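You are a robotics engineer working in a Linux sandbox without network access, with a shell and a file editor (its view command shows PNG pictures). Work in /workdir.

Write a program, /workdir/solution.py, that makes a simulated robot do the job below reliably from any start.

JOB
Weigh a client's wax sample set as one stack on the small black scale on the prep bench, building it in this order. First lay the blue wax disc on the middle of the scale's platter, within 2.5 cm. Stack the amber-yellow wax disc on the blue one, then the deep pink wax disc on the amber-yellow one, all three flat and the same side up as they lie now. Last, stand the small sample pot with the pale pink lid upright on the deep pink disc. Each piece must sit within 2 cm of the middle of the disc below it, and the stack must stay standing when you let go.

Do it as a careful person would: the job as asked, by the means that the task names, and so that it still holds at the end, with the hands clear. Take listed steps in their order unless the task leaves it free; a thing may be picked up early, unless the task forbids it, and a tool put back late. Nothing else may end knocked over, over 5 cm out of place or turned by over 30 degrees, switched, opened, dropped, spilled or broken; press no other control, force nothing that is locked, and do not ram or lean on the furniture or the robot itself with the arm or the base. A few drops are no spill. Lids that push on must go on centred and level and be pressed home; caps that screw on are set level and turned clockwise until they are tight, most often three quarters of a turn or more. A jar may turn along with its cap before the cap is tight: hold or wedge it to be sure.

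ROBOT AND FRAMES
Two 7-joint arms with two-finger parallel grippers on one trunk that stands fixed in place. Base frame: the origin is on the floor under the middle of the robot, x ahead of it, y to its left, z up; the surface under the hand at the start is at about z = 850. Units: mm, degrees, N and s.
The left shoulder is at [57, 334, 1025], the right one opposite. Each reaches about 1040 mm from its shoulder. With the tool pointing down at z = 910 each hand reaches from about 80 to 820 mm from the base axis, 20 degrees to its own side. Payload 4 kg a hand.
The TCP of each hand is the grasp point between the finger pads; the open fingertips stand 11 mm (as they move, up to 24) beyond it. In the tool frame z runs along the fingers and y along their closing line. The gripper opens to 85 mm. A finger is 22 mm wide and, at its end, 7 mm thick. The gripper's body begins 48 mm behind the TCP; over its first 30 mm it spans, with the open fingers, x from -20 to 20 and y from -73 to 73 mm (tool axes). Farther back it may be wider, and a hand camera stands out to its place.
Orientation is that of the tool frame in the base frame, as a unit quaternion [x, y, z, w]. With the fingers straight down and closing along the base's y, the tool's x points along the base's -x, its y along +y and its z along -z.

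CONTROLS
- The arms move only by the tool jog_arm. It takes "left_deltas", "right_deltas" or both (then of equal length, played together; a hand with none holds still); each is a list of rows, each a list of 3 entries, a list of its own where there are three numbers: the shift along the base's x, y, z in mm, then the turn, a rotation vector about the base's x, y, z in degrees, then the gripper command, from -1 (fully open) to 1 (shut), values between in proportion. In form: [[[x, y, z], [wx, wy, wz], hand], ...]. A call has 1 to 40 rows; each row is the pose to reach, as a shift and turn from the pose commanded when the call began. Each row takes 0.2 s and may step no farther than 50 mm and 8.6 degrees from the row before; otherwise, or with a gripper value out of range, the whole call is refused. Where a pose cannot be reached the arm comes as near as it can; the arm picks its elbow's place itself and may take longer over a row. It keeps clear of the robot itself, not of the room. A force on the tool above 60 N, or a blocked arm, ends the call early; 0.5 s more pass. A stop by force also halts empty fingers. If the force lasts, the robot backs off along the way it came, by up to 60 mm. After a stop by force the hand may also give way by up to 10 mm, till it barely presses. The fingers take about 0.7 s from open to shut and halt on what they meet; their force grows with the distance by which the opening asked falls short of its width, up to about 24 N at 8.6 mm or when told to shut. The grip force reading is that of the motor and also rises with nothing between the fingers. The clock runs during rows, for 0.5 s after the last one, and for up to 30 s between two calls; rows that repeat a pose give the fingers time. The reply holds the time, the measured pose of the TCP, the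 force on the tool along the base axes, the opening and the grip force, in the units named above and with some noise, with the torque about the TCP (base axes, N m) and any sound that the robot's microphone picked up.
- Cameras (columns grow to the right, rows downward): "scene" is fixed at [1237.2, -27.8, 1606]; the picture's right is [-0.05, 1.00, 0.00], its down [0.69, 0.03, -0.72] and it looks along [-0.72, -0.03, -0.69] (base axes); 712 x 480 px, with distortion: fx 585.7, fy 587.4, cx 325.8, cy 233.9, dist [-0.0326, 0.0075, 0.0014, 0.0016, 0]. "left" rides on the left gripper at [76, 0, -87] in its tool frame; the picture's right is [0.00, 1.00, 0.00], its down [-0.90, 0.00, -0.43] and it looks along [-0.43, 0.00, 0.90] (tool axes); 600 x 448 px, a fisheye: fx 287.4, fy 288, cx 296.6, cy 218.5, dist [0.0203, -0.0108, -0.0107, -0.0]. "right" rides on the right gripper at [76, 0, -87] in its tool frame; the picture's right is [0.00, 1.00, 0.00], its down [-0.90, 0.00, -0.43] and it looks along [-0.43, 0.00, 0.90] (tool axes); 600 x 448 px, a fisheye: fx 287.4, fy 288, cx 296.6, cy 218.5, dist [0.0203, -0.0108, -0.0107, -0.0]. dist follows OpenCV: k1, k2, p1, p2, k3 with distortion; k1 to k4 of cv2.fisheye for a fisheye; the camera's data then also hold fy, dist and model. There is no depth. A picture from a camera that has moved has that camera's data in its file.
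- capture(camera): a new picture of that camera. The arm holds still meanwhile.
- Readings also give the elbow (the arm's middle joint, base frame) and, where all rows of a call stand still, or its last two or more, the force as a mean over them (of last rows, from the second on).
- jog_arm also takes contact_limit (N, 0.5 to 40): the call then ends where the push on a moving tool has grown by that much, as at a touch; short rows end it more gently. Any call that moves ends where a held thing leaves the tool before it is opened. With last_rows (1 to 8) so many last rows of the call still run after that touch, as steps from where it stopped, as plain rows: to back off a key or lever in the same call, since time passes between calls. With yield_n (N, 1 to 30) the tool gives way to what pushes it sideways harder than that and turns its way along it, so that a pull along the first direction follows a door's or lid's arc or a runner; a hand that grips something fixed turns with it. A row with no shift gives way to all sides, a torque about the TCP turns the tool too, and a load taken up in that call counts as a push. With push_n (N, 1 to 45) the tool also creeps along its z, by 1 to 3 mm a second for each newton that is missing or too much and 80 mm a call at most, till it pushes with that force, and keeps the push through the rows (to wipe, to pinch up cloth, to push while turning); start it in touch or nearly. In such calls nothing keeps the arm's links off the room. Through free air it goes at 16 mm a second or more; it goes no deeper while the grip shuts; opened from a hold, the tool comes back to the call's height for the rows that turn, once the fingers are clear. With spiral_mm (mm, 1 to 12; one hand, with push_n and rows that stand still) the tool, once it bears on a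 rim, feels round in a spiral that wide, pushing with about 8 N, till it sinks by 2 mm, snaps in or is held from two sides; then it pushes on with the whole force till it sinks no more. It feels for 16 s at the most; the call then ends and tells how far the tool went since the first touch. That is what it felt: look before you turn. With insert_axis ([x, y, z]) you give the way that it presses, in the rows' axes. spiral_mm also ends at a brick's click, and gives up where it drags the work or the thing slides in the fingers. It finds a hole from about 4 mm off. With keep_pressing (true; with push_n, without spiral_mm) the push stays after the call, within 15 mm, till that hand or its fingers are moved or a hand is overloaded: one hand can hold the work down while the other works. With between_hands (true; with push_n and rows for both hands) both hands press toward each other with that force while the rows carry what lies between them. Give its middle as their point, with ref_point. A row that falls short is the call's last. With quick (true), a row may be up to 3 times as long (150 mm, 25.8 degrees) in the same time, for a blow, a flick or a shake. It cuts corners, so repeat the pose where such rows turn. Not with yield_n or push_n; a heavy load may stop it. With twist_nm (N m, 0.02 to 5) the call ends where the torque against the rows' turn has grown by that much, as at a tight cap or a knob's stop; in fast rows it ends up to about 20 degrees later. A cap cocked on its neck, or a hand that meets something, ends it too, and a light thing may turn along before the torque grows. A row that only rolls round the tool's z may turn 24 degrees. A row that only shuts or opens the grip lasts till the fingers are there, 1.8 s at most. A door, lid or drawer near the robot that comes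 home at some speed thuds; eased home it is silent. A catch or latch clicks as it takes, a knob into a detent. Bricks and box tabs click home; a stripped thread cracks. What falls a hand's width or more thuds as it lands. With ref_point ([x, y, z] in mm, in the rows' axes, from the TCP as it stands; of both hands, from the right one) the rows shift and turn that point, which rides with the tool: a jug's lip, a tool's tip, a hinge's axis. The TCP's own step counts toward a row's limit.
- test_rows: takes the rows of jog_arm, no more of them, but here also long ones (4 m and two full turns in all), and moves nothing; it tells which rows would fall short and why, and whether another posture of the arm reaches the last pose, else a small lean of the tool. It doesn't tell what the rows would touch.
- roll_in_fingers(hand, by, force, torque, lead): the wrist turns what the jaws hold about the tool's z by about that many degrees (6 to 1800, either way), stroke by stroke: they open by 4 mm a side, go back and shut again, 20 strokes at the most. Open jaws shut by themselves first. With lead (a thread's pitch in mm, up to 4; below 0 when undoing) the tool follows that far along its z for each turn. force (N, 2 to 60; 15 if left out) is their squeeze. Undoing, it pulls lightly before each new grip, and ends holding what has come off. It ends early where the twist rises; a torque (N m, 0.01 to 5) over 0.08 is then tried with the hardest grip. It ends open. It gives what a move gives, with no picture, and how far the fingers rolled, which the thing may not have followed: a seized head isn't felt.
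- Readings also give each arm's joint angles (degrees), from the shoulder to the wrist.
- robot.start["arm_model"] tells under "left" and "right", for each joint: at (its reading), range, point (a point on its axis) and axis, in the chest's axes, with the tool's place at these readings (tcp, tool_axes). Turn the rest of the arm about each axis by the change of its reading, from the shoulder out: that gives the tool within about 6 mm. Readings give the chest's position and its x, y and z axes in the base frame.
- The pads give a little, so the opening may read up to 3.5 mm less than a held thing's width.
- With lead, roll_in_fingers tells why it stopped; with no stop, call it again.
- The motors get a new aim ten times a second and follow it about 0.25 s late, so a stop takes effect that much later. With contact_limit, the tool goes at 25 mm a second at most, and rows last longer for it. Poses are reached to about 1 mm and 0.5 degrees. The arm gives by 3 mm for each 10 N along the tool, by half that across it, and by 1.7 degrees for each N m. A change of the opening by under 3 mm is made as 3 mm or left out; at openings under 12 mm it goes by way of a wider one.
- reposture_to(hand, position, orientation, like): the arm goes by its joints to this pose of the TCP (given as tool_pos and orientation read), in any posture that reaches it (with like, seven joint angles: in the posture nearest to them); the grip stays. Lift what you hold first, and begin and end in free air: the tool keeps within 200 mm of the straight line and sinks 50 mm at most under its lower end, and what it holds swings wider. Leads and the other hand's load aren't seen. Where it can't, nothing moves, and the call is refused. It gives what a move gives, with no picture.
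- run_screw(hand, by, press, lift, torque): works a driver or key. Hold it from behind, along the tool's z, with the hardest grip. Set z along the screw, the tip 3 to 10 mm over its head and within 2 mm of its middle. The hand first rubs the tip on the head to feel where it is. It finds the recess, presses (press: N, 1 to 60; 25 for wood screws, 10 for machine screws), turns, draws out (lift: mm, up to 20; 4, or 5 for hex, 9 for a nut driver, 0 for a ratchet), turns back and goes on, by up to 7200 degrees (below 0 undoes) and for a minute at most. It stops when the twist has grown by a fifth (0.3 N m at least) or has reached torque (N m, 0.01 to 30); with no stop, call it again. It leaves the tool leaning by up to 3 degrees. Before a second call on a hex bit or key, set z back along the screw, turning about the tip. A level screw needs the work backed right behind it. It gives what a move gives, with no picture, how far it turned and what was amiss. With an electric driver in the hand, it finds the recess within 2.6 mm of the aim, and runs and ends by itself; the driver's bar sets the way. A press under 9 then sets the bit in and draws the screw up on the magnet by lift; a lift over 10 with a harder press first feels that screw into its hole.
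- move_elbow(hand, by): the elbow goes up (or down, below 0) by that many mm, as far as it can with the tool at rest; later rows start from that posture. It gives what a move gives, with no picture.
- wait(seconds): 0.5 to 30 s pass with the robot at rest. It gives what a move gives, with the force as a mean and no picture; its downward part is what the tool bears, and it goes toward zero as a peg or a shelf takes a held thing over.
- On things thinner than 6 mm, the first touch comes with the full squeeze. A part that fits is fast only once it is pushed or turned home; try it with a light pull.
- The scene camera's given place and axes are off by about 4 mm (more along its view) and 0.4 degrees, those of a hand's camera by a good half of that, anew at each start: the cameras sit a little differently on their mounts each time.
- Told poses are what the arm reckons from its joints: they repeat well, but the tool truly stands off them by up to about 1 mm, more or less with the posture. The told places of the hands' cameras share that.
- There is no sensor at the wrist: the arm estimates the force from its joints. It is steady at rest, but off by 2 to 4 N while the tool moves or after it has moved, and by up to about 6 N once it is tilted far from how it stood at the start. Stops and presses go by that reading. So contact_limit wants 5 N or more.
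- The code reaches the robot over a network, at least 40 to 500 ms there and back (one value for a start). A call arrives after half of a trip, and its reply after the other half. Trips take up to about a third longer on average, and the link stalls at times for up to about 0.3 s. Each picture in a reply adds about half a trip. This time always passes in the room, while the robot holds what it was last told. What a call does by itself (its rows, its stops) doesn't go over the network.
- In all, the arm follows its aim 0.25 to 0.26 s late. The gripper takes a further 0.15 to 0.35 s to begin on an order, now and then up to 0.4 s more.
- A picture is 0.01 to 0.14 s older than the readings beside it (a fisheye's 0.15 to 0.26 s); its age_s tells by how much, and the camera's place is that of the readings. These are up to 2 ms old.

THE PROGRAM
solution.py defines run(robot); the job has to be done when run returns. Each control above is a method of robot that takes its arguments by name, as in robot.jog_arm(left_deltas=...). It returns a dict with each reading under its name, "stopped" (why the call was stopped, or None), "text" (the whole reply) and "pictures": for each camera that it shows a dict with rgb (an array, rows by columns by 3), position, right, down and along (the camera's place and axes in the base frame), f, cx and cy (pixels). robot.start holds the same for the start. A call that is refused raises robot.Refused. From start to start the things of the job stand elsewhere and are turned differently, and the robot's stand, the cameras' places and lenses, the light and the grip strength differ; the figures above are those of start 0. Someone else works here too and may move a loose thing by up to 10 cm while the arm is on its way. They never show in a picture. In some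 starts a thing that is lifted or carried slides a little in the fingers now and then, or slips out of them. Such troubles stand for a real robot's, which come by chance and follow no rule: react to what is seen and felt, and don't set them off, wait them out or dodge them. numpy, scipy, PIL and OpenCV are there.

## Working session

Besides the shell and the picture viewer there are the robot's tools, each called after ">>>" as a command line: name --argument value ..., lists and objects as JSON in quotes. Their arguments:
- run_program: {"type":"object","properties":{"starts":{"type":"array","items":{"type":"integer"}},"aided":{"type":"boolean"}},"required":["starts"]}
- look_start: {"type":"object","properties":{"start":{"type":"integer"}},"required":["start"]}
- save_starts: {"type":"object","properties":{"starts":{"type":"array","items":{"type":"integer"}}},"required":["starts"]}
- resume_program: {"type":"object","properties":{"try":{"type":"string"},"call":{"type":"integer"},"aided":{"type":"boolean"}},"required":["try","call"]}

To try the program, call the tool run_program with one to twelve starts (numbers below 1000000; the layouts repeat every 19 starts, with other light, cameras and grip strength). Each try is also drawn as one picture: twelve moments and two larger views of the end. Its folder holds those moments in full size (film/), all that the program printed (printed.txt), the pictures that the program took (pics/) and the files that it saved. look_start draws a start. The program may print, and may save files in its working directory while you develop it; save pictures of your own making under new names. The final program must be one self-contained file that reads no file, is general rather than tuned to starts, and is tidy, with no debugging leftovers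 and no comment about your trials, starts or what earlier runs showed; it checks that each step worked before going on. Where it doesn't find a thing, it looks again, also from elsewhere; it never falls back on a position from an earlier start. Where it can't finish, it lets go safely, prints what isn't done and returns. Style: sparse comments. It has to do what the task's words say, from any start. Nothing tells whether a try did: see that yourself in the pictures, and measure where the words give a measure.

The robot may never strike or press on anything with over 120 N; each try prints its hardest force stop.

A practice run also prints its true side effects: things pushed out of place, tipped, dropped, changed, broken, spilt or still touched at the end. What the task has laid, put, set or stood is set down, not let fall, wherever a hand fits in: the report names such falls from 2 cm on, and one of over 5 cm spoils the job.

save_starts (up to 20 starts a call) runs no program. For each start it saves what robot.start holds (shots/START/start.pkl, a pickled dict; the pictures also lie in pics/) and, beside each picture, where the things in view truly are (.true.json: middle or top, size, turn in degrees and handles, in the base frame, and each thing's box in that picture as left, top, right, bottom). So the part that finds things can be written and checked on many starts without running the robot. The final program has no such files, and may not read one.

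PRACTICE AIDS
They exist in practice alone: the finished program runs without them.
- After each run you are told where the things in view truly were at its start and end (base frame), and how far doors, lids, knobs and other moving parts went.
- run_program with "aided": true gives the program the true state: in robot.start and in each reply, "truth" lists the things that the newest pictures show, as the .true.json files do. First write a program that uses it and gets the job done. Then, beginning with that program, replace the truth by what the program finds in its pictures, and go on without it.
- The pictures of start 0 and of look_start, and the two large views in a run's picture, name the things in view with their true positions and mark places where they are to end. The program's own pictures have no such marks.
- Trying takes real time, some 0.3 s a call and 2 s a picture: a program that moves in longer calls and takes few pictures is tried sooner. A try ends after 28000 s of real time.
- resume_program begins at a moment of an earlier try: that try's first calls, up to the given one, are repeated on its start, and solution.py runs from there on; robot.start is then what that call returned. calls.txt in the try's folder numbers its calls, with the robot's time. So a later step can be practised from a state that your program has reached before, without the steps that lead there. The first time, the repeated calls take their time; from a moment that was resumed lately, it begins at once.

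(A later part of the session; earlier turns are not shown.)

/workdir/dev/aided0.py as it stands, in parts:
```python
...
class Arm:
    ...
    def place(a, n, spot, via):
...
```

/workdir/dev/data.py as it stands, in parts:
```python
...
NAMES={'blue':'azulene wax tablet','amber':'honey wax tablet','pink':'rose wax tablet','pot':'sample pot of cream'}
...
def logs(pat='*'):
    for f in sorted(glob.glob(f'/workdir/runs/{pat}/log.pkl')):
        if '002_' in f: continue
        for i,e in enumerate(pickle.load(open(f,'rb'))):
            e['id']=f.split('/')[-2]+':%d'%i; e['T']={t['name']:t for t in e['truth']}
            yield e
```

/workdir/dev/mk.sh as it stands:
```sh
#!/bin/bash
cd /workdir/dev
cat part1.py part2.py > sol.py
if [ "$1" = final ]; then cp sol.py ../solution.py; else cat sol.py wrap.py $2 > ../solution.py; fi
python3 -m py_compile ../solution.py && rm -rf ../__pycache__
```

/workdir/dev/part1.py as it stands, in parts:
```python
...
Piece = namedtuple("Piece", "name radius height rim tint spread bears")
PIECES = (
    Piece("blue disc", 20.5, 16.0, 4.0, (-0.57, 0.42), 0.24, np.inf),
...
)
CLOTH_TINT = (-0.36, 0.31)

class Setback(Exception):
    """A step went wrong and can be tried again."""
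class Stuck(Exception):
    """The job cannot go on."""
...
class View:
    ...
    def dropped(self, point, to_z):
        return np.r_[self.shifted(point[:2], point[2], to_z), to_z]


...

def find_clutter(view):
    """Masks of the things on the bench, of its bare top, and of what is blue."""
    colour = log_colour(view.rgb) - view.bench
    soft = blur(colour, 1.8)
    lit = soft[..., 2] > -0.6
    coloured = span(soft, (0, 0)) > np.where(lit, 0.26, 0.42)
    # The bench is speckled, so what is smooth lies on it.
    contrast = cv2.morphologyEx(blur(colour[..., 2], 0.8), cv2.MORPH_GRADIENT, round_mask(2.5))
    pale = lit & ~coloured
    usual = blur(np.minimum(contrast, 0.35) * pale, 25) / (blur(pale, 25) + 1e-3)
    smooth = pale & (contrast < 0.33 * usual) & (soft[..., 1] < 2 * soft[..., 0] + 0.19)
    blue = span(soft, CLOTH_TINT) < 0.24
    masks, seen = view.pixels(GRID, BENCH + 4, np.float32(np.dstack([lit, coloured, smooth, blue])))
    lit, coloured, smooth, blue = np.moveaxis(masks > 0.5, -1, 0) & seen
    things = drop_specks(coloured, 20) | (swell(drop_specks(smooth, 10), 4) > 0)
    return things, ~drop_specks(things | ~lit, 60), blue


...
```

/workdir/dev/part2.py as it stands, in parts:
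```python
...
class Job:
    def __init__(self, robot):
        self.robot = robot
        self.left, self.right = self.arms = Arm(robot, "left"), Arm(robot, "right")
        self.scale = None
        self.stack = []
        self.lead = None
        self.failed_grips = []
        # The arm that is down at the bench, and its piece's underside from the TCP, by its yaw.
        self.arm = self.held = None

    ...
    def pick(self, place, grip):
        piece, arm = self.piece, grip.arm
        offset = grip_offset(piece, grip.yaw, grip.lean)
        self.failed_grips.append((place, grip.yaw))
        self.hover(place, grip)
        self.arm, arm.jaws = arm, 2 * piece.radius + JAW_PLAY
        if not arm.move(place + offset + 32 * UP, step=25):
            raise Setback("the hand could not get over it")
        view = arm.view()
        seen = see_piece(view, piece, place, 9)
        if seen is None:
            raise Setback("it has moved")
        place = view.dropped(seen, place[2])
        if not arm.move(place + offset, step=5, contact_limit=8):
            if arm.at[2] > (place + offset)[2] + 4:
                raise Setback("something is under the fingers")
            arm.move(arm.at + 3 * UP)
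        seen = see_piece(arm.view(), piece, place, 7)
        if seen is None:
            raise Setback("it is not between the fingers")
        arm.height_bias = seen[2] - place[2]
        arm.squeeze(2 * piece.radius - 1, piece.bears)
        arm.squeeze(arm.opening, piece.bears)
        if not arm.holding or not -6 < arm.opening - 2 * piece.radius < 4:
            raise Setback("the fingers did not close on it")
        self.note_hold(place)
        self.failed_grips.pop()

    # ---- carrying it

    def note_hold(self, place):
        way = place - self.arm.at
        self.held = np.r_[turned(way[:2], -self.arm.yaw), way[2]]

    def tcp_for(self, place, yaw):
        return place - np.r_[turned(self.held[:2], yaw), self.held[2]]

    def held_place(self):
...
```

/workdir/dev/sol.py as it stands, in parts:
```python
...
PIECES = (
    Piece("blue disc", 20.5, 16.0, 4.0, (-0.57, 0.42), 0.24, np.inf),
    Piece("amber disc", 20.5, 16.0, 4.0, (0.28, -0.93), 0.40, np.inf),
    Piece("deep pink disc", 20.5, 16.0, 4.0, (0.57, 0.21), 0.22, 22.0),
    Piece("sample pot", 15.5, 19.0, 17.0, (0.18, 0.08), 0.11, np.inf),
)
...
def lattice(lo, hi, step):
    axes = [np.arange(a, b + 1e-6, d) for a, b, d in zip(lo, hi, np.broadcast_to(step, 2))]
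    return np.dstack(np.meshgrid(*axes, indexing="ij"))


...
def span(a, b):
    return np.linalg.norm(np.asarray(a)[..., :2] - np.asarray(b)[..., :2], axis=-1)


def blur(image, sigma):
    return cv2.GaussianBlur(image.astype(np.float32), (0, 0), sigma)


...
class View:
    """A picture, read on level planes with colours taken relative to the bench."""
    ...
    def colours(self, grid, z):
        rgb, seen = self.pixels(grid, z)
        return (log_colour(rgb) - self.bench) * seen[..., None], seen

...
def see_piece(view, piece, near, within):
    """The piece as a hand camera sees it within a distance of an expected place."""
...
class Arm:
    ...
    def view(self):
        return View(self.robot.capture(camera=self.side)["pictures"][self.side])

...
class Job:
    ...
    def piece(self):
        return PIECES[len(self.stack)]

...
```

```bash
cd /workdir; cat dev/wrap.py; echo ------; cat dev/x_inject.py; echo ------; cat dev/t11.py; echo -----; cat dev/data.py; ls; ls tries | tail -30
```

```text
import pickle as _pickle
_run = run
class _Tap:
    def __init__(s, robot):
        s.r, s.start, s.Refused, s.log = robot, robot.start, robot.Refused, []
        s.out = open('trace.txt', 'w')
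    def __getattr__(s, name):
        def call(**k):
            import traceback
            where = '>'.join(f.name for f in traceback.extract_stack()[:-1] if f.name not in ('run', 'build', 'step', 'jog', '_new_jog', '_run', 'follow', 'move', '<module>', 'view', '_run_module_as_main', '_run_code'))[-60:]
            try:
                r = getattr(s.r, name)(**k)
            except s.Refused as e:
                print('REFUSED', where, name, e, file=s.out, flush=True); raise
            side = k.get('hand') or k.get('camera') or ('left' if 'left_deltas' in k else 'right')
            if name == 'capture':
                s.log.append(dict(tag=where, cam=side, pic=r['pictures'][side], truth=r.get('truth', []), time=r.get('time_s'), tcp=np.array(r.get(side+'_tool_pos', (0, 0, 0))), rot=r.get(side+'_orientation'), opening=r.get(side+'_opening')))
                print('   PIC', len(s.log)-1, side, where, *[f"{t['name'][:4]}{t['centre']}t{t['tilt']}" for t in r.get('truth', []) if 'tablet' in t['name'] or 'sample pot' in t['name']], file=s.out, flush=True)
            else:
                print(r['time_s'], side[0], where, name if name != 'jog_arm' else len(k[side+'_deltas']), r[side+'_tool_pos'], r[side+'_opening'], r[side+'_grip_force'], r[side+'_ft_force'], [round(a) for a in r[side+'_joint angles']], (r['stopped'] or '')[:90], [l[:150] for l in r['text'].split('\n') if 'sound' in l or 'short' in l] or '', file=s.out, flush=True)
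            return r
        return call
def run(robot):
    tap = _Tap(robot)
    try: _run(tap)
    finally: _pickle.dump(tap.log, open('log.pkl', 'wb'))
------

# (piece index, function tail, nth matching call for that piece, share of rows) by start
_PLANS = {
    0: [(0, 'put_on_stack>carry', 1, 0.55), (1, 'put_on_stack>carry', 1, 0.95), (2, 'put_on_stack', 0, 0.45), (3, 'put_on_stack>carry', 1, 0.95)],
    1: [(0, 'put_on_stack>carry', 1, 0.75), (1, 'put_on_stack', 0, 0.6), (3, 'put_on_stack', 0, 0.5)],
    2: [(1, 'put_on_stack', 0, 0.8), (2, 'put_on_stack', 0, 0.75)],
    3: [(2, 'put_on_stack>carry', 1, 0.65), (3, 'put_on_stack', 0, 0.8)],
    4: [(1, 'put_on_stack>carry', 1, 0.85), (3, 'put_on_stack>carry', 1, 0.7)],
    5: [(2, 'put_on_stack', 0, 0.6), (3, 'put_on_stack', 0, 0.7)],
}
_jog = Arm.jog
_count = {}
_job = []
_init = Job.__init__
def _new_init(self, robot):
    _init(self, robot); _job.append(self)
    key = int(abs(robot.start['left_tool_pos'][0]) * 10) 
    self.plan = _PLANS[_PLAN_OF(robot)]
Job.__init__ = _new_init
def _PLAN_OF(robot):
    t = [t for t in robot.start['truth'] if 'azul' in t['name']][0]['centre']
    return {(728,-58):1,(521,75):3,(615,83):4,(666,191):0,(493,108):2,(589,55):5}[(int(t[0]),int(t[1]))]
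def _new_jog(self, rows, **options):
    import traceback
    job = _job[0]
    where = '>'.join(f.name for f in traceback.extract_stack()[:-1] if f.name not in ('follow', 'move'))
    for piece, tail, nth, share in job.plan:
        if piece == len(job.stack) and where.endswith(tail):
            n = _count[piece, tail] = _count.get((piece, tail), -1) + 1
            if n == nth:
                k = int(share * len(rows)); f = share * len(rows) - k
                a = np.array(rows[k-1][0]) if k else np.zeros(3)
                _jog(self, rows[:k] + [((a + f * (np.array(rows[k][0]) - a)).tolist(), rows[k][1])])
                print('INJECT', piece, tail, (job.held_place() - job.goal).round())
                keep = self.jaws
                self.jaws = self.opening + 8
                _jog(self, [([0,0,0],[0,0,0])]*2)
                self.jaws = keep
                _jog(self, [([0,0,0],[0,0,0])]*2)
                return False
    return _jog(self, rows, **options)
Arm.jog = _new_jog
------
import numpy as np, collections, sys
from sol import *
import data
N=list(data.NAMES.values())
def shading(view, piece, place):
    spots = lattice((-1,-1),(1,1),0.1); inside = span(spots,(0,0))<0.8
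    colour,_ = view.colours(place[:2]+piece.radius*spots, place[2]+piece.rim)
    light = blur(colour[...,2],0.8)[inside]
    x,y = spots[inside].T
    A=np.c_[x*0+1,x,y]
    return (light-A@np.linalg.lstsq(A,light,rcond=None)[0]).std(), light.std()
R=collections.defaultdict(list)
for e in data.logs('0[01]*'):
    if e['cam']=='scene' or not e['tag'].endswith('pick'): continue
    pic=e['pic']; eye=np.array(pic['position'])
    Z=np.array(pic['along'])*0.9-np.array(pic['down'])*0.43; X=-0.43*np.array(pic['along'])-0.9*np.array(pic['down'])
    tcp=eye-76*X+87*Z; v=None
    for p,n in zip(PIECES[:3],N):
        if n not in e['T']: continue
        t=e['T'][n]; c=np.array(t['centre'],float)
        foot=c-[0,0,p.height/2]
        if span(c,tcp)>14: continue
        kind='pre' if tcp[2]-foot[2]>42 else 'low'
        v=v or View(pic); got=see_piece(v,p,foot,9)
        if got is None: continue
        a,b=shading(v,p,got)
        R[kind,p.name[:5],t['tilt']>90].append((round(float(a),3),round(float(b),3),e['id'][1:],t['tilt']))
for k in sorted(R): a=sorted(R[k]); print(k,len(a),a[:3],a[len(a)//2][0],a[-1][0])
-----
import pickle,json,glob,numpy as np,os
NAMES={'blue':'azulene wax tablet','amber':'honey wax tablet','pink':'rose wax tablet','pot':'sample pot of cream'}
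def starts(rng=None):
    for s in sorted(int(x) for x in os.listdir('/workdir/shots')):
        if rng is not None and s not in rng: continue
        d=pickle.load(open(f'/workdir/shots/{s}/start.pkl','rb')); T={}
        for c in ['scene','left','right']:
            for t in json.load(open(f'/workdir/shots/{s}/pics/000_{c}.true.json'))['things']: T.setdefault(t['name'],t)
        yield s,d,T
def logs(pat='*'):
    for f in sorted(glob.glob(f'/workdir/runs/{pat}/log.pkl')):
        if '002_' in f: continue
        for i,e in enumerate(pickle.load(open(f,'rb'))):
            e['id']=f.split('/')[-2]+':%d'%i; e['T']={t['name']:t for t in e['truth']}
            yield e
dev
pics
runs
shots
solution.py
start0ls: cannot access 'tries': No such file or directory
```

```bash
cd /workdir/dev; cat > t12.py <<'EOF'
import numpy as np, collections, sys
from sol import *
import data
N=list(data.NAMES.values())
def shading(view, piece, place):
    spots = lattice((-1,-1),(1,1),0.1); inside = span(spots,(0,0))<0.8
    colour,_ = view.colours(place[:2]+piece.radius*spots, place[2]+piece.rim)
    light = blur(colour[...,2],0.8)[inside]
    x,y = spots[inside].T
    A=np.c_[x*0+1,x,y]
    return (light-A@np.linalg.lstsq(A,light,rcond=None)[0]).std()
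R=collections.defaultdict(list)
for e in data.logs(sys.argv[1]):
    if e['cam']=='scene' or not e['tag'].endswith('pick'): continue
    pic=e['pic']; eye=np.array(pic['position'])
    Z=np.array(pic['along'])*0.9-np.array(pic['down'])*0.43; X=-0.43*np.array(pic['along'])-0.9*np.array(pic['down'])
    tcp=eye-76*X+87*Z; v=None
    for p,n in zip(PIECES,N):
        if n not in e['T']: continue
        t=e['T'][n]; c=np.array(t['centre'],float)
        foot=c-[0,0,p.height/2]
        if span(c,tcp)>14: continue
        if tcp[2]-foot[2]<=42: continue
        v=v or View(pic); got=see_piece(v,p,foot,9)
        if got is None: continue
        R[p.name[:5],t['tilt']>90].append((shading(v,p,got),got[2]-foot[2]))
for k in sorted(R):
    a=np.array(R[k]); print(k,len(a),'shade',np.percentile(a[:,0],[0,5,50,100]).round(3),'rise',np.percentile(a[:,1],[0,5,50,95,100]).round(1))
EOF
python3 t12.py '0[01]*'
```

```text
('amber', False) 35 shade [0.075 0.103 0.151 0.177] rise [-5.4 -1.7  1.4  7.9  8.3]
('amber', True) 1 shade [0.027 0.027 0.027 0.027] rise [11.9 11.9 11.9 11.9 11.9]
('blue ', False) 86 shade [0.061 0.091 0.127 0.204] rise [-5.1 -2.8  2.9  7.1 10.1]
('blue ', True) 1 shade [0.027 0.027 0.027 0.027] rise [10.7 10.7 10.7 10.7 10.7]
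('deep ', False) 35 shade [0.077 0.079 0.116 0.143] rise [-5.7 -3.5  2.7  8.1  9.6]
('deep ', True) 1 shade [0.018 0.018 0.018 0.018] rise [18.7 18.7 18.7 18.7 18.7]
('sampl', False) 31 shade [0.008 0.009 0.056 0.086] rise [-5.4 -3.8  0.1  4.7  5.4]
```

```bash
cd /workdir/dev; python3 - <<'EOF'
s=open('part1.py').read()
s=s.replace('''def find_clutter(view):''','''def looks_flat(view, piece, place):
    """Whether the face that is up shades evenly. A disc's top is domed, its underside flat."""
    spots = lattice((-1, -1), (1, 1), 0.1)
    colour, _ = view.colours(place[:2] + piece.radius * spots, place[2] + piece.rim)
    inside = span(spots, (0, 0)) < 0.8
    light, terms = blur(colour[..., 2], 0.8)[inside], np.insert(spots[inside], 0, 1, axis=1)
    return np.std(light - terms @ np.linalg.lstsq(terms, light, rcond=None)[0]) < 0.045


def find_clutter(view):''')
open('part1.py','w').write(s)
s=open('part2.py').read()
s=s.replace('''            raise Setback("it has moved")
        place = view.dropped(seen, place[2])
''','''            raise Setback("it has moved")
        self.check_side_up(view, seen, place[2])
        place = view.dropped(seen, place[2])
''')
s=s.replace('''    # ---- carrying it
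''','''    def check_side_up(self, view, seen, level):
        """A disc that has fallen over shows a flat face, and its rim stands higher than at first."""
        piece, rise = self.piece, seen[2] - level
        higher = rise > self.first_rise.setdefault(piece, rise) + 5
        if piece in DISCS and higher and looks_flat(view, piece, seen):
            raise Stuck(f"the {piece.name} has landed upside down")

    # ---- carrying it
''')
s=s.replace('''        self.failed_grips = []
        # The arm''','''        self.failed_grips = []
        self.first_rise = {}
        # The arm''')
open('part2.py','w').write(s)
s=open('part1.py').read()
old=s[s.index('PIECES = ('):s.index('CLOTH_TINT =')]
new='''DISCS = (
    Piece("blue disc", 20.5, 16.0, 4.0, (-0.57, 0.42), 0.24, np.inf),
    Piece("amber disc", 20.5, 16.0, 4.0, (0.28, -0.93), 0.40, np.inf),
    Piece("deep pink disc", 20.5, 16.0, 4.0, (0.57, 0.21), 0.22, 22.0),
)
PIECES = DISCS + (Piece("sample pot", 15.5, 19.0, 17.0, (0.18, 0.08), 0.11, np.inf),)
'''
s=s.replace(old,new)
open('part1.py','w').write(s)
EOF
./mk.sh dev; cd ..; ls runs | tail -8
```

```text
016_start11
016_start16
017_start1
017_start13
017_start3
017_start4
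017_start6
017_start7
```

>>> run_program --starts '[100,101,102,103,104,105,106,107,108,109,110,111]' --aided true

```text
start 100: the program ran to its end; ended at 186 s after 99 calls; force stops 0; side effects: none; picture: runs/018_start100/film.png
truly, at the start (base frame, mm): azulene wax tablet middle [666.0, 62.0, 858.0], turned -170.0 degrees; bench scale pan top [810.0, -220.0, 883.0], turned -90.0 degrees; honey wax tablet middle [492.0, 12.0, 858.0], turned 121.0 degrees; rose wax tablet middle [610.0, 338.0, 858.0], turned 119.0 degrees; sample pot of cream middle [648.0, 144.0, 859.0], turned -141.0 degrees; bench cloth middle [537.0, -148.0, 853.0], its own corners [[647.0, -241.0, 853.0], [632.0, -44.0, 854.0], [434.0, -58.0, 853.0], [449.0, -255.0, 853.0]], 100% lying open; bench scale tare button middle [724.0, -266.0, 875.0], slid to -0.0 (shut 0.0, open 3.0); open tub of contact gel middle [760.0, 290.0, 875.0], turned -90.0 degrees; gel spatula middle [740.0, 80.0, 855.0], turned 94.0 degrees
truly, at the end (base frame, mm): azulene wax tablet middle [806.0, -220.0, 890.0], turned 170.0 degrees; bench scale pan top [810.0, -220.0, 882.0], turned -90.0 degrees; honey wax tablet middle [809.0, -220.0, 906.0], turned 96.0 degrees; rose wax tablet middle [811.0, -220.0, 922.0], turned 73.0 degrees; sample pot of cream middle [813.0, -220.0, 940.0], turned -168.0 degrees; bench cloth middle [537.0, -148.0, 853.0], its own corners [[647.0, -241.0, 853.0], [632.0, -44.0, 854.0], [434.0, -58.0, 853.0], [449.0, -255.0, 853.0]], 100% lying open
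truly, parts that move: bench scale tare button slides from 0 (shut) to 3 (open) mm: -0 at the start, -0 to -0 on the way, -0 at the end; bench scale platter slides from 0 (shut) to 6 (open) mm: 0.4 at the start, 0.4 to 1.9 on the way, 0.7 at the end; cordless firming wand power switch turns from -7 (shut) to 7 (open) degrees: -7 at the start, -7 to -7 on the way, -7 at the end; label printer print button slides from 0 (shut) to 3 (open) mm: -0 at the start, -0 to -0 on the way, -0 at the end; prep bench end stack top drawer slides from 0 (shut) to 343 (open) mm: 0 at the start, 0 to 0 on the way, 0 at the end; prep bench end stack second drawer slides from 0 (shut) to 343 (open) mm: 0 at the start, 0 to 0 on the way, 0 at the end; prep bench second-row stack top drawer slides from 0 (shut) to 343 (open) mm: -0 at the start, -0 to -0 on the way, -0 at the end; prep bench second-row stack second drawer slides from 0 (shut) to 343 (open) mm: 0 at the start, 0 to 0 on the way, 0 at the end
The blue disc is in place, 1 mm off the middle.
The amber disc is in place, 3 mm off the middle.
Trying the deep pink disc again: it has moved.
The deep pink disc is in place, 1 mm off the middle.
The sample pot is in place, 1 mm off the middle.
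The stack is complete.

start 101: the program ran to its end; ended at 182 s after 103 calls; force stops 0; side effects: none; picture: runs/018_start101/film.png
truly, at the start (base frame, mm): azulene wax tablet middle [666.0, 191.0, 858.0], turned 128.0 degrees; bench scale pan top [810.0, -270.0, 883.0], turned -90.0 degrees; honey wax tablet middle [458.0, 49.0, 858.0], turned -82.0 degrees; rose wax tablet middle [649.0, 26.0, 858.0], turned -27.0 degrees; sample pot of cream middle [547.0, 89.0, 859.0], turned 106.0 degrees; bench cloth middle [537.0, -198.0, 853.0], its own corners [[647.0, -291.0, 853.0], [632.0, -94.0, 854.0], [434.0, -108.0, 853.0], [449.0, -305.0, 853.0]], 100% lying open; bench scale tare button middle [724.0, -316.0, 875.0], slid to -0.0 (shut 0.0, open 3.0)
truly, at the end (base frame, mm): azulene wax tablet middle [809.0, -269.0, 890.0], turned 99.0 degrees; bench scale pan top [810.0, -270.0, 882.0], turned -90.0 degrees; honey wax tablet middle [811.0, -268.0, 906.0], turned -117.0 degrees; rose wax tablet middle [812.0, -267.0, 922.0], turned -47.0 degrees; sample pot of cream middle [813.0, -267.0, 940.0], turned 74.0 degrees; bench cloth middle [537.0, -198.0, 853.0], its own corners [[647.0, -291.0, 853.0], [632.0, -94.0, 854.0], [434.0, -108.0, 853.0], [449.0, -305.0, 853.0]], 100% lying open
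truly, parts that move: bench scale tare button slides from 0 (shut) to 3 (open) mm: -0 at the start, -0 to -0 on the way, -0 at the end; bench scale platter slides from 0 (shut) to 6 (open) mm: 0.4 at the start, 0.4 to 1.8 on the way, 0.7 at the end; cordless firming wand power switch turns from -7 (shut) to 7 (open) degrees: -7 at the start, -7 to -7 on the way, -7 at the end; prep bench end stack top drawer slides from 0 (shut) to 343 (open) mm: 0 at the start, 0 to 0 on the way, 0 at the end; label printer print button slides from 0 (shut) to 3 (open) mm: -0 at the start, -0 to -0 on the way, -0 at the end; prep bench second-row stack top drawer slides from 0 (shut) to 343 (open) mm: -0 at the start, -0 to -0 on the way, -0 at the end; prep bench end stack second drawer slides from 0 (shut) to 343 (open) mm: 0 at the start, 0 to 0 on the way, 0 at the end; prep bench second-row stack second drawer slides from 0 (shut) to 343 (open) mm: 0 at the start, 0 to 0 on the way, 0 at the end
The blue disc has slid in the fingers; taking a new grip.
The blue disc is in place, 2 mm off the middle.
The amber disc is in place, 2 mm off the middle.
The deep pink disc is in place, 2 mm off the middle.
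The sample pot is in place, 0 mm off the middle.
The stack is complete.

start 102: the program ran to its end; ended at 159 s after 90 calls; force stops 0; side effects: none; picture: runs/018_start102/film.png
truly, at the start (base frame, mm): azulene wax tablet middle [493.0, 108.0, 858.0], turned -116.0 degrees; bench scale pan top [810.0, -170.0, 883.0], turned -90.0 degrees; honey wax tablet middle [629.0, 380.0, 858.0], turned -19.0 degrees; rose wax tablet middle [444.0, 290.0, 858.0], turned -131.0 degrees; sample pot of cream middle [662.0, 46.0, 859.0], turned -144.0 degrees; bench cloth middle [537.0, -98.0, 853.0], its own corners [[647.0, -191.0, 853.0], [632.0, 6.0, 854.0], [434.0, -8.0, 853.0], [449.0, -205.0, 853.0]], 100% lying open; open tub of contact gel middle [760.0, 340.0, 875.0], turned -90.0 degrees; prep bench second-row stack top drawer middle [617.0, 422.0, 698.0], slid to -0.0 (shut 0.0, open 343.0); gel spatula middle [740.0, 130.0, 855.0], turned 94.0 degrees; practice belly pad middle [810.0, 560.0, 880.0], turned -90.0 degrees; bench scale tare button middle [724.0, -216.0, 875.0], slid to -0.0 (shut 0.0, open 3.0); prep bench end stack top drawer middle [617.0, -39.0, 698.0], slid to 0.0 (shut 0.0, open 343.0); clay brush middle [815.0, 120.0, 856.0], turned 87.0 degrees
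truly, at the end (base frame, mm): azulene wax tablet middle [810.0, -170.0, 890.0], turned -145.0 degrees; bench scale pan top [810.0, -170.0, 882.0], turned -90.0 degrees; honey wax tablet middle [811.0, -168.0, 906.0], turned -53.0 degrees; rose wax tablet middle [811.0, -168.0, 922.0], turned -172.0 degrees; sample pot of cream middle [812.0, -168.0, 940.0], turned -159.0 degrees
truly, parts that move: prep bench second-row stack top drawer slides from 0 (shut) to 343 (open) mm: -0 at the start, -0 to -0 on the way, -0 at the end; bench scale tare button slides from 0 (shut) to 3 (open) mm: -0 at the start, -0 to -0 on the way, -0 at the end; prep bench end stack top drawer slides from 0 (shut) to 343 (open) mm: 0 at the start, 0 to 0 on the way, 0 at the end; bench scale platter slides from 0 (shut) to 6 (open) mm: 0.4 at the start, 0.4 to 2.2 on the way, 0.7 at the end; cordless firming wand power switch turns from -7 (shut) to 7 (open) degrees: -7 at the start, -7 to -7 on the way, -7 at the end; prep bench end stack second drawer slides from 0 (shut) to 343 (open) mm: 0 at the start, 0 to 0 on the way, 0 at the end; label printer print button slides from 0 (shut) to 3 (open) mm: -0 at the start, -0 to -0 on the way, -0 at the end; prep bench second-row stack second drawer slides from 0 (shut) to 343 (open) mm: 0 at the start, 0 to 0 on the way, 0 at the end
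The blue disc is in place, 2 mm off the middle.
The amber disc is in place, 1 mm off the middle.
The deep pink disc is in place, 1 mm off the middle.
The sample pot is in place, 2 mm off the middle.
The stack is complete.

start 103: the program ran to its end; ended at 218 s after 127 calls; force stops 0; side effects: none; picture: runs/018_start103/film.png
truly, at the start (base frame, mm): azulene wax tablet middle [610.0, 310.0, 858.0], turned 18.0 degrees; bench scale pan top [810.0, -170.0, 883.0], turned -90.0 degrees; honey wax tablet middle [589.0, 384.0, 858.0], turned 37.0 degrees; rose wax tablet middle [496.0, 179.0, 858.0], turned -113.0 degrees; sample pot of cream middle [502.0, 106.0, 859.0], turned -10.0 degrees; bench cloth middle [537.0, -98.0, 853.0], its own corners [[647.0, -191.0, 853.0], [632.0, 6.0, 854.0], [434.0, -8.0, 853.0], [449.0, -205.0, 853.0]], 100% lying open; open tub of contact gel middle [760.0, 340.0, 875.0], turned -90.0 degrees; gel spatula middle [740.0, 130.0, 855.0], turned 94.0 degrees; prep bench second-row stack top drawer middle [617.0, 422.0, 698.0], slid to -0.0 (shut 0.0, open 343.0)
truly, at the end (base frame, mm): azulene wax tablet middle [807.0, -168.0, 890.0], turned -16.0 degrees; bench scale pan top [810.0, -170.0, 882.0], turned -90.0 degrees; honey wax tablet middle [810.0, -167.0, 906.0], turned -1.0 degrees; rose wax tablet middle [812.0, -165.0, 922.0], turned -146.0 degrees; sample pot of cream middle [813.0, -162.0, 940.0], turned -42.0 degrees
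truly, parts that move: prep bench second-row stack top drawer slides from 0 (shut) to 343 (open) mm: -0 at the start, -0 to -0 on the way, -0 at the end; bench scale platter slides from 0 (shut) to 6 (open) mm: 0.4 at the start, 0.4 to 2.2 on the way, 0.7 at the end; bench scale tare button slides from 0 (shut) to 3 (open) mm: -0 at the start, -0 to -0 on the way, -0 at the end; cordless firming wand power switch turns from -7 (shut) to 7 (open) degrees: -7 at the start, -7 to -7 on the way, -7 at the end; label printer print button slides from 0 (shut) to 3 (open) mm: -0 at the start, -0 to -0 on the way, -0 at the end; prep bench end stack top drawer slides from 0 (shut) to 343 (open) mm: 0 at the start, 0 to 0 on the way, 0 at the end; prep bench second-row stack second drawer slides from 0 (shut) to 343 (open) mm: 0 at the start, 0 to 0 on the way, 0 at the end; prep bench end stack second drawer slides from 0 (shut) to 343 (open) mm: 0 at the start, 0 to 0 on the way, 0 at the end
The blue disc is in place, 3 mm off the middle.
The amber disc is in place, 2 mm off the middle.
Trying the deep pink disc again: it slipped out of the fingers.
The deep pink disc is in place, 4 mm off the middle.
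Trying the sample pot again: it slipped out of the fingers.
Trying the sample pot again: it slipped out of the fingers.
The sample pot is in place, 2 mm off the middle.
The stack is complete.

start 104: the program ran to its end; ended at 215 s after 128 calls; force stops 0; side effects: none; picture: runs/018_start104/film.png
truly, at the start (base frame, mm): azulene wax tablet middle [740.0, -109.0, 858.0], turned -140.0 degrees; bench scale pan top [810.0, -270.0, 883.0], turned -90.0 degrees; honey wax tablet middle [531.0, 67.0, 858.0], turned 4.0 degrees; rose wax tablet middle [565.0, 171.0, 858.0], turned -176.0 degrees; sample pot of cream middle [669.0, -133.0, 859.0], turned -78.0 degrees; bench cloth middle [537.0, -198.0, 853.0], its own corners [[647.0, -291.0, 853.0], [632.0, -94.0, 854.0], [434.0, -108.0, 853.0], [449.0, -305.0, 853.0]], 100% lying open; bench scale tare button middle [724.0, -316.0, 875.0], slid to -0.0 (shut 0.0, open 3.0); open tub of contact gel middle [760.0, 240.0, 875.0], turned -90.0 degrees
truly, at the end (base frame, mm): azulene wax tablet middle [810.0, -268.0, 890.0], turned -149.0 degrees; bench scale pan top [810.0, -270.0, 882.0], turned -90.0 degrees; honey wax tablet middle [814.0, -267.0, 906.0], turned -26.0 degrees; rose wax tablet middle [815.0, -265.0, 922.0], turned 154.0 degrees; sample pot of cream middle [817.0, -265.0, 940.0], turned -86.0 degrees; bench cloth middle [537.0, -198.0, 853.0], its own corners [[647.0, -291.0, 853.0], [632.0, -94.0, 854.0], [434.0, -108.0, 853.0], [449.0, -305.0, 853.0]], 100% lying open
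truly, parts that move: bench scale tare button slides from 0 (shut) to 3 (open) mm: -0 at the start, -0 to -0 on the way, -0 at the end; bench scale platter slides from 0 (shut) to 6 (open) mm: 0.4 at the start, 0.4 to 2.3 on the way, 0.7 at the end; cordless firming wand power switch turns from -7 (shut) to 7 (open) degrees: -7 at the start, -7 to -7 on the way, -7 at the end; label printer print button slides from 0 (shut) to 3 (open) mm: -0 at the start, -0 to -0 on the way, -0 at the end; prep bench end stack top drawer slides from 0 (shut) to 343 (open) mm: 0 at the start, 0 to 0 on the way, 0 at the end; prep bench second-row stack top drawer slides from 0 (shut) to 343 (open) mm: -0 at the start, -0 to -0 on the way, -0 at the end; prep bench end stack second drawer slides from 0 (shut) to 343 (open) mm: 0 at the start, 0 to 0 on the way, 0 at the end; prep bench second-row stack second drawer slides from 0 (shut) to 343 (open) mm: 0 at the start, 0 to 0 on the way, 0 at the end
The blue disc is in place, 1 mm off the middle.
Trying the amber disc again: it slipped out of the fingers.
Trying the amber disc again: it slipped out of the fingers.
The amber disc is in place, 4 mm off the middle.
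The deep pink disc has slid in the fingers; taking a new grip.
The deep pink disc is in place, 3 mm off the middle.
The sample pot is in place, 1 mm off the middle.
The stack is complete.

start 105: the program ran to its end; ended at 306 s after 163 calls; force stops 0; side effects: sample pot tipped; picture: runs/018_start105/film.png
truly, at the start (base frame, mm): azulene wax tablet middle [613.0, 37.0, 858.0], turned -12.0 degrees; bench scale pan top [810.0, -270.0, 883.0], turned -90.0 degrees; honey wax tablet middle [633.0, 212.0, 858.0], turned -15.0 degrees; rose wax tablet middle [602.0, 354.0, 858.0], turned 167.0 degrees; sample pot of cream middle [453.0, 88.0, 859.0], turned 16.0 degrees; open tub of contact gel middle [760.0, 240.0, 875.0], turned -90.0 degrees; bench cloth middle [537.0, -198.0, 853.0], its own corners [[647.0, -291.0, 853.0], [632.0, -94.0, 854.0], [434.0, -108.0, 853.0], [449.0, -305.0, 853.0]], 100% lying open; prep bench second-row stack top drawer middle [617.0, 322.0, 698.0], slid to -0.0 (shut 0.0, open 343.0); gel spatula middle [740.0, 30.0, 855.0], turned 94.0 degrees; practice belly pad middle [810.0, 460.0, 880.0], turned -90.0 degrees; clay brush middle [815.0, 20.0, 856.0], turned 87.0 degrees
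truly, at the end (base frame, mm): azulene wax tablet middle [809.0, -270.0, 890.0], turned -38.0 degrees; bench scale pan top [810.0, -270.0, 882.0], turned -90.0 degrees; honey wax tablet middle [810.0, -269.0, 906.0], turned -49.0 degrees; rose wax tablet middle [812.0, -269.0, 922.0], turned 118.0 degrees; sample pot of cream middle [560.0, -4.0, 865.0], turned -43.0 degrees; bench cloth middle [537.0, -198.0, 853.0], its own corners [[647.0, -291.0, 853.0], [632.0, -94.0, 854.0], [434.0, -108.0, 853.0], [449.0, -305.0, 853.0]], 100% lying open
truly, parts that move: prep bench second-row stack top drawer slides from 0 (shut) to 343 (open) mm: -0 at the start, -0 to -0 on the way, -0 at the end; bench scale tare button slides from 0 (shut) to 3 (open) mm: -0 at the start, -0 to -0 on the way, -0 at the end; bench scale platter slides from 0 (shut) to 6 (open) mm: 0.4 at the start, 0.4 to 2 on the way, 0.7 at the end; prep bench end stack top drawer slides from 0 (shut) to 343 (open) mm: 0 at the start, 0 to 0 on the way, 0 at the end; cordless firming wand power switch turns from -7 (shut) to 7 (open) degrees: -7 at the start, -7 to -7 on the way, -7 at the end; label printer print button slides from 0 (shut) to 3 (open) mm: -0 at the start, -0 to -0 on the way, -0 at the end; prep bench second-row stack second drawer slides from 0 (shut) to 343 (open) mm: 0 at the start, 0 to 0 on the way, 0 at the end; mask mixer start button slides from 0 (shut) to 3 (open) mm: -0 at the start, -0 to -0 on the way, -0 at the end
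The blue disc is in place, 1 mm off the middle.
The amber disc is in place, 2 mm off the middle.
Trying the deep pink disc again: it slipped out of the fingers.
The deep pink disc is in place, 2 mm off the middle.
Trying the sample pot again: it slipped out of the fingers.
Stopping: the sample pot is not to be seen.
Not stacked: sample pot.

start 106: the program ran to its end; ended at 221 s after 103 calls; force stops 0; side effects: none; picture: runs/018_start106/film.png
truly, at the start (base frame, mm): azulene wax tablet middle [547.0, 235.0, 858.0], turned 27.0 degrees; bench scale pan top [810.0, -220.0, 883.0], turned -90.0 degrees; honey wax tablet middle [674.0, -23.0, 858.0], turned 92.0 degrees; rose wax tablet middle [514.0, 139.0, 858.0], turned -124.0 degrees; sample pot of cream middle [641.0, 208.0, 859.0], turned 152.0 degrees; bench cloth middle [537.0, -148.0, 853.0], its own corners [[647.0, -241.0, 853.0], [632.0, -44.0, 854.0], [434.0, -58.0, 853.0], [449.0, -255.0, 853.0]], 100% lying open; bench scale tare button middle [724.0, -266.0, 875.0], slid to -0.0 (shut 0.0, open 3.0); gel spatula middle [740.0, 80.0, 855.0], turned 94.0 degrees; bench scale middle [793.0, -220.0, 861.0], turned -90.0 degrees
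truly, at the end (base frame, mm): azulene wax tablet middle [806.0, -218.0, 890.0], turned -9.0 degrees; bench scale pan top [810.0, -220.0, 882.0], turned -90.0 degrees; honey wax tablet middle [812.0, -216.0, 906.0], turned 87.0 degrees; rose wax tablet middle [813.0, -216.0, 922.0], turned -157.0 degrees; sample pot of cream middle [812.0, -215.0, 940.0], turned 122.0 degrees; bench cloth middle [537.0, -148.0, 853.0], its own corners [[647.0, -241.0, 853.0], [632.0, -44.0, 854.0], [434.0, -58.0, 853.0], [449.0, -255.0, 853.0]], 100% lying open
truly, parts that move: bench scale tare button slides from 0 (shut) to 3 (open) mm: -0 at the start, -0 to -0 on the way, -0 at the end; bench scale platter slides from 0 (shut) to 6 (open) mm: 0.4 at the start, 0.4 to 2.3 on the way, 0.7 at the end; cordless firming wand power switch turns from -7 (shut) to 7 (open) degrees: -7 at the start, -7 to -7 on the way, -7 at the end; label printer print button slides from 0 (shut) to 3 (open) mm: -0 at the start, -0 to -0 on the way, -0 at the end; prep bench second-row stack top drawer slides from 0 (shut) to 343 (open) mm: -0 at the start, -0 to -0 on the way, -0 at the end; prep bench end stack top drawer slides from 0 (shut) to 343 (open) mm: 0 at the start, 0 to 0 on the way, 0 at the end; prep bench second-row stack second drawer slides from 0 (shut) to 343 (open) mm: 0 at the start, 0 to 0 on the way, 0 at the end; prep bench end stack second drawer slides from 0 (shut) to 343 (open) mm: 0 at the start, 0 to 0 on the way, 0 at the end
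The blue disc is in place, 1 mm off the middle.
Trying the amber disc again: it slipped out of the fingers.
The amber disc is in place, 4 mm off the middle.
The deep pink disc is in place, 1 mm off the middle.
The sample pot is in place, 1 mm off the middle.
The stack is complete.

start 107: the program ran to its end; ended at 235 s after 139 calls; force stops 0; side effects: none; picture: runs/018_start107/film.png
truly, at the start (base frame, mm): azulene wax tablet middle [718.0, 315.0, 858.0], turned 171.0 degrees; bench scale pan top [860.0, -170.0, 883.0], turned -90.0 degrees; honey wax tablet middle [598.0, 242.0, 858.0], turned -97.0 degrees; rose wax tablet middle [518.0, 251.0, 858.0], turned 163.0 degrees; sample pot of cream middle [785.0, 253.0, 859.0], turned -73.0 degrees; bench cloth middle [587.0, -98.0, 853.0], its own corners [[697.0, -191.0, 853.0], [682.0, 6.0, 854.0], [484.0, -8.0, 853.0], [499.0, -205.0, 853.0]], 100% lying open; open tub of contact gel middle [810.0, 340.0, 875.0], turned -90.0 degrees
truly, at the end (base frame, mm): azulene wax tablet middle [860.0, -169.0, 890.0], turned 148.0 degrees; bench scale pan top [860.0, -170.0, 882.0], turned -90.0 degrees; honey wax tablet middle [859.0, -169.0, 906.0], turned -128.0 degrees; rose wax tablet middle [858.0, -169.0, 922.0], turned 124.0 degrees; sample pot of cream middle [860.0, -168.0, 940.0], turned -97.0 degrees
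truly, parts that move: bench scale tare button slides from 0 (shut) to 3 (open) mm: -0 at the start, -0 to -0 on the way, -0 at the end; bench scale platter slides from 0 (shut) to 6 (open) mm: 0.4 at the start, 0.4 to 2 on the way, 0.7 at the end; cordless firming wand power switch turns from -7 (shut) to 7 (open) degrees: -7 at the start, -7 to -7 on the way, -7 at the end; label printer print button slides from 0 (shut) to 3 (open) mm: -0 at the start, -0 to -0 on the way, -0 at the end; prep bench second-row stack top drawer slides from 0 (shut) to 343 (open) mm: -0 at the start, -0 to -0 on the way, -0 at the end; prep bench end stack top drawer slides from 0 (shut) to 343 (open) mm: 0 at the start, 0 to 0 on the way, 0 at the end; prep bench second-row stack second drawer slides from 0 (shut) to 343 (open) mm: 0 at the start, 0 to 0 on the way, 0 at the end; prep bench end stack second drawer slides from 0 (shut) to 343 (open) mm: 0 at the start, 0 to 0 on the way, 0 at the end
Trying the blue disc again: it has moved.
The blue disc is in place, 1 mm off the middle.
Trying the amber disc again: it slipped out of the fingers.
The amber disc is in place, 0 mm off the middle.
Trying the deep pink disc again: it slipped out of the fingers.
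The deep pink disc has slid in the fingers; taking a new grip.
The deep pink disc is in place, 2 mm off the middle.
The sample pot is in place, 2 mm off the middle.
The stack is complete.

start 108: the program ran to its end; ended at 159 s after 88 calls; force stops 0; side effects: none; picture: runs/018_start108/film.png
truly, at the start (base frame, mm): azulene wax tablet middle [589.0, 55.0, 858.0], turned -19.0 degrees; bench scale pan top [810.0, -220.0, 883.0], turned -90.0 degrees; honey wax tablet middle [552.0, 340.0, 858.0], turned 84.0 degrees; rose wax tablet middle [663.0, 45.0, 858.0], turned 45.0 degrees; sample pot of cream middle [509.0, 154.0, 859.0], turned -178.0 degrees; bench cloth middle [537.0, -148.0, 853.0], its own corners [[647.0, -241.0, 853.0], [632.0, -44.0, 854.0], [434.0, -58.0, 853.0], [449.0, -255.0, 853.0]], 100% lying open; bench scale tare button middle [724.0, -266.0, 875.0], slid to -0.0 (shut 0.0, open 3.0); prep bench end stack top drawer middle [617.0, -89.0, 698.0], slid to 0.0 (shut 0.0, open 343.0); bench scale middle [793.0, -220.0, 861.0], turned -90.0 degrees; bench scale platter middle [812.0, -220.0, 881.0], slid to 0.4 (shut 0.0, open 6.0); gel spatula middle [740.0, 80.0, 855.0], turned 94.0 degrees
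truly, at the end (base frame, mm): azulene wax tablet middle [809.0, -220.0, 890.0], turned -43.0 degrees; bench scale pan top [810.0, -220.0, 882.0], turned -90.0 degrees; honey wax tablet middle [811.0, -220.0, 906.0], turned 42.0 degrees; rose wax tablet middle [813.0, -220.0, 922.0], turned 25.0 degrees; sample pot of cream middle [814.0, -220.0, 940.0], turned 148.0 degrees; bench cloth middle [537.0, -148.0, 853.0], its own corners [[647.0, -241.0, 853.0], [632.0, -44.0, 854.0], [434.0, -58.0, 853.0], [449.0, -255.0, 853.0]], 100% lying open
truly, parts that move: bench scale tare button slides from 0 (shut) to 3 (open) mm: -0 at the start, -0 to -0 on the way, -0 at the end; prep bench end stack top drawer slides from 0 (shut) to 343 (open) mm: 0 at the start, 0 to 0 on the way, 0 at the end; bench scale platter slides from 0 (shut) to 6 (open) mm: 0.4 at the start, 0.4 to 2.1 on the way, 0.7 at the end; cordless firming wand power switch turns from -7 (shut) to 7 (open) degrees: -7 at the start, -7 to -7 on the way, -7 at the end; prep bench second-row stack top drawer slides from 0 (shut) to 343 (open) mm: -0 at the start, -0 to -0 on the way, -0 at the end; label printer print button slides from 0 (shut) to 3 (open) mm: -0 at the start, -0 to -0 on the way, -0 at the end; prep bench second-row stack second drawer slides from 0 (shut) to 343 (open) mm: 0 at the start, 0 to 0 on the way, 0 at the end; prep bench end stack second drawer slides from 0 (shut) to 343 (open) mm: 0 at the start, 0 to 0 on the way, 0 at the end
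The blue disc is in place, 1 mm off the middle.
The amber disc is in place, 3 mm off the middle.
The deep pink disc is in place, 2 mm off the middle.
The sample pot is in place, 1 mm off the middle.
The stack is complete.

start 109: the program ran to its end; ended at 178 s after 97 calls; force stops 0; side effects: none; picture: runs/018_start109/film.png
truly, at the start (base frame, mm): azulene wax tablet middle [474.0, 112.0, 858.0], turned 96.0 degrees; bench scale pan top [810.0, -170.0, 883.0], turned -90.0 degrees; honey wax tablet middle [571.0, 331.0, 858.0], turned -5.0 degrees; rose wax tablet middle [503.0, 332.0, 858.0], turned 162.0 degrees; sample pot of cream middle [744.0, -60.0, 859.0], turned -63.0 degrees; bench cloth middle [537.0, -98.0, 853.0], its own corners [[647.0, -191.0, 853.0], [632.0, 6.0, 854.0], [434.0, -8.0, 853.0], [449.0, -205.0, 853.0]], 100% lying open; bench scale tare button middle [724.0, -216.0, 875.0], slid to -0.0 (shut 0.0, open 3.0); prep bench end stack top drawer middle [617.0, -39.0, 698.0], slid to 0.0 (shut 0.0, open 343.0); gel spatula middle [740.0, 130.0, 855.0], turned 94.0 degrees; bench scale middle [793.0, -170.0, 861.0], turned -90.0 degrees; bench scale platter middle [812.0, -170.0, 881.0], slid to 0.4 (shut 0.0, open 6.0); open tub of contact gel middle [760.0, 340.0, 875.0], turned -90.0 degrees; clay brush middle [815.0, 120.0, 856.0], turned 87.0 degrees
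truly, at the end (base frame, mm): azulene wax tablet middle [810.0, -168.0, 890.0], turned 72.0 degrees; bench scale pan top [810.0, -170.0, 882.0], turned -90.0 degrees; honey wax tablet middle [810.0, -166.0, 906.0], turned -72.0 degrees; rose wax tablet middle [812.0, -165.0, 922.0], turned 123.0 degrees; sample pot of cream middle [812.0, -164.0, 940.0], turned -38.0 degrees
truly, parts that move: bench scale tare button slides from 0 (shut) to 3 (open) mm: -0 at the start, -0 to -0 on the way, -0 at the end; prep bench end stack top drawer slides from 0 (shut) to 343 (open) mm: 0 at the start, 0 to 0 on the way, 0 at the end; bench scale platter slides from 0 (shut) to 6 (open) mm: 0.4 at the start, 0.4 to 2.3 on the way, 0.7 at the end; cordless firming wand power switch turns from -7 (shut) to 7 (open) degrees: -7 at the start, -7 to -7 on the way, -7 at the end; label printer print button slides from 0 (shut) to 3 (open) mm: -0 at the start, -0 to -0 on the way, -0 at the end; prep bench second-row stack top drawer slides from 0 (shut) to 343 (open) mm: -0 at the start, -0 to -0 on the way, -0 at the end; prep bench end stack second drawer slides from 0 (shut) to 343 (open) mm: 0 at the start, 0 to 0 on the way, 0 at the end; prep bench second-row stack second drawer slides from 0 (shut) to 343 (open) mm: 0 at the start, 0 to 0 on the way, 0 at the end
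Trying the blue disc again: it has moved.
The blue disc is in place, 2 mm off the middle.
The amber disc is in place, 2 mm off the middle.
The deep pink disc is in place, 2 mm off the middle.
The sample pot is in place, 1 mm off the middle.
The stack is complete.

start 110: the program ran to its end; ended at 167 s after 101 calls; force stops 0; side effects: none; picture: runs/018_start110/film.png
truly, at the start (base frame, mm): azulene wax tablet middle [713.0, 254.0, 858.0], turned 90.0 degrees; bench scale pan top [810.0, -170.0, 883.0], turned -90.0 degrees; honey wax tablet middle [453.0, 47.0, 858.0], turned -89.0 degrees; rose wax tablet middle [534.0, 236.0, 858.0], turned -78.0 degrees; sample pot of cream middle [679.0, -10.0, 859.0], turned 68.0 degrees; bench cloth middle [537.0, -98.0, 853.0], its own corners [[647.0, -191.0, 853.0], [632.0, 6.0, 854.0], [434.0, -8.0, 853.0], [449.0, -205.0, 853.0]], 100% lying open; open tub of contact gel middle [760.0, 340.0, 875.0], turned -90.0 degrees; bench scale tare button middle [724.0, -216.0, 875.0], slid to -0.0 (shut 0.0, open 3.0); gel spatula middle [740.0, 130.0, 855.0], turned 94.0 degrees; bench scale middle [793.0, -170.0, 861.0], turned -90.0 degrees; bench scale platter middle [812.0, -170.0, 881.0], slid to 0.4 (shut 0.0, open 6.0); clay brush middle [815.0, 120.0, 856.0], turned 87.0 degrees; prep bench second-row stack top drawer middle [617.0, 422.0, 698.0], slid to -0.0 (shut 0.0, open 343.0); prep bench end stack top drawer middle [617.0, -39.0, 698.0], slid to 0.0 (shut 0.0, open 343.0)
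truly, at the end (base frame, mm): azulene wax tablet middle [808.0, -171.0, 890.0], turned 71.0 degrees; bench scale pan top [810.0, -170.0, 882.0], turned -90.0 degrees; honey wax tablet middle [810.0, -170.0, 906.0], turned -116.0 degrees; rose wax tablet middle [812.0, -169.0, 922.0], turned -111.0 degrees; sample pot of cream middle [812.0, -169.0, 940.0], turned 57.0 degrees
truly, parts that move: bench scale tare button slides from 0 (shut) to 3 (open) mm: -0 at the start, -0 to -0 on the way, -0 at the end; bench scale platter slides from 0 (shut) to 6 (open) mm: 0.4 at the start, 0.4 to 2 on the way, 0.7 at the end; prep bench second-row stack top drawer slides from 0 (shut) to 343 (open) mm: -0 at the start, -0 to -0 on the way, -0 at the end; prep bench end stack top drawer slides from 0 (shut) to 343 (open) mm: 0 at the start, 0 to 0 on the way, 0 at the end; cordless firming wand power switch turns from -7 (shut) to 7 (open) degrees: -7 at the start, -7 to -7 on the way, -7 at the end; tint shaker start button slides from 0 (shut) to 3 (open) mm: -0 at the start, -0 to -0 on the way, -0 at the end; label printer print button slides from 0 (shut) to 3 (open) mm: -0 at the start, -0 to -0 on the way, -0 at the end; prep bench end stack second drawer slides from 0 (shut) to 343 (open) mm: 0 at the start, 0 to 0 on the way, 0 at the end
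Trying the blue disc again: it has moved.
The blue disc is in place, 1 mm off the middle.
The amber disc is in place, 1 mm off the middle.
The deep pink disc is in place, 2 mm off the middle.
The sample pot is in place, 2 mm off the middle.
The stack is complete.

start 111: the program ran to its end; ended at 201 s after 89 calls; force stops 0; side effects: none; picture: runs/018_start111/film.png
truly, at the start (base frame, mm): azulene wax tablet middle [521.0, 143.0, 858.0], turned 134.0 degrees; bench scale pan top [810.0, -170.0, 883.0], turned -90.0 degrees; honey wax tablet middle [658.0, 227.0, 858.0], turned 122.0 degrees; rose wax tablet middle [608.0, 410.0, 858.0], turned -124.0 degrees; sample pot of cream middle [853.0, -36.0, 859.0], turned 171.0 degrees; bench cloth middle [537.0, -98.0, 853.0], its own corners [[647.0, -191.0, 853.0], [632.0, 6.0, 854.0], [434.0, -8.0, 853.0], [449.0, -205.0, 853.0]], 100% lying open; open tub of contact gel middle [760.0, 340.0, 875.0], turned -90.0 degrees
truly, at the end (base frame, mm): azulene wax tablet middle [809.0, -169.0, 890.0], turned 106.0 degrees; bench scale pan top [810.0, -170.0, 882.0], turned -90.0 degrees; honey wax tablet middle [812.0, -168.0, 906.0], turned 95.0 degrees; rose wax tablet middle [815.0, -166.0, 922.0], turned -161.0 degrees; sample pot of cream middle [817.0, -165.0, 940.0], turned 169.0 degrees
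truly, parts that move: bench scale tare button slides from 0 (shut) to 3 (open) mm: -0 at the start, -0 to -0 on the way, -0 at the end; bench scale platter slides from 0 (shut) to 6 (open) mm: 0.4 at the start, 0.4 to 2.1 on the way, 0.7 at the end; cordless firming wand power switch turns from -7 (shut) to 7 (open) degrees: -7 at the start, -7 to -7 on the way, -7 at the end; prep bench end stack top drawer slides from 0 (shut) to 343 (open) mm: 0 at the start, 0 to 0 on the way, 0 at the end; prep bench second-row stack top drawer slides from 0 (shut) to 343 (open) mm: -0 at the start, -0 to -0 on the way, -0 at the end; prep bench end stack second drawer slides from 0 (shut) to 343 (open) mm: 0 at the start, 0 to 0 on the way, 0 at the end; label printer print button slides from 0 (shut) to 3 (open) mm: -0 at the start, -0 to -0 on the way, -0 at the end; prep bench second-row stack second drawer slides from 0 (shut) to 343 (open) mm: 0 at the start, 0 to 0 on the way, 0 at the end
The blue disc is in place, 3 mm off the middle.
The amber disc is in place, 3 mm off the middle.
The deep pink disc is in place, 3 mm off the middle.
The sample pot is in place, 2 mm off the middle.
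The stack is complete.
```

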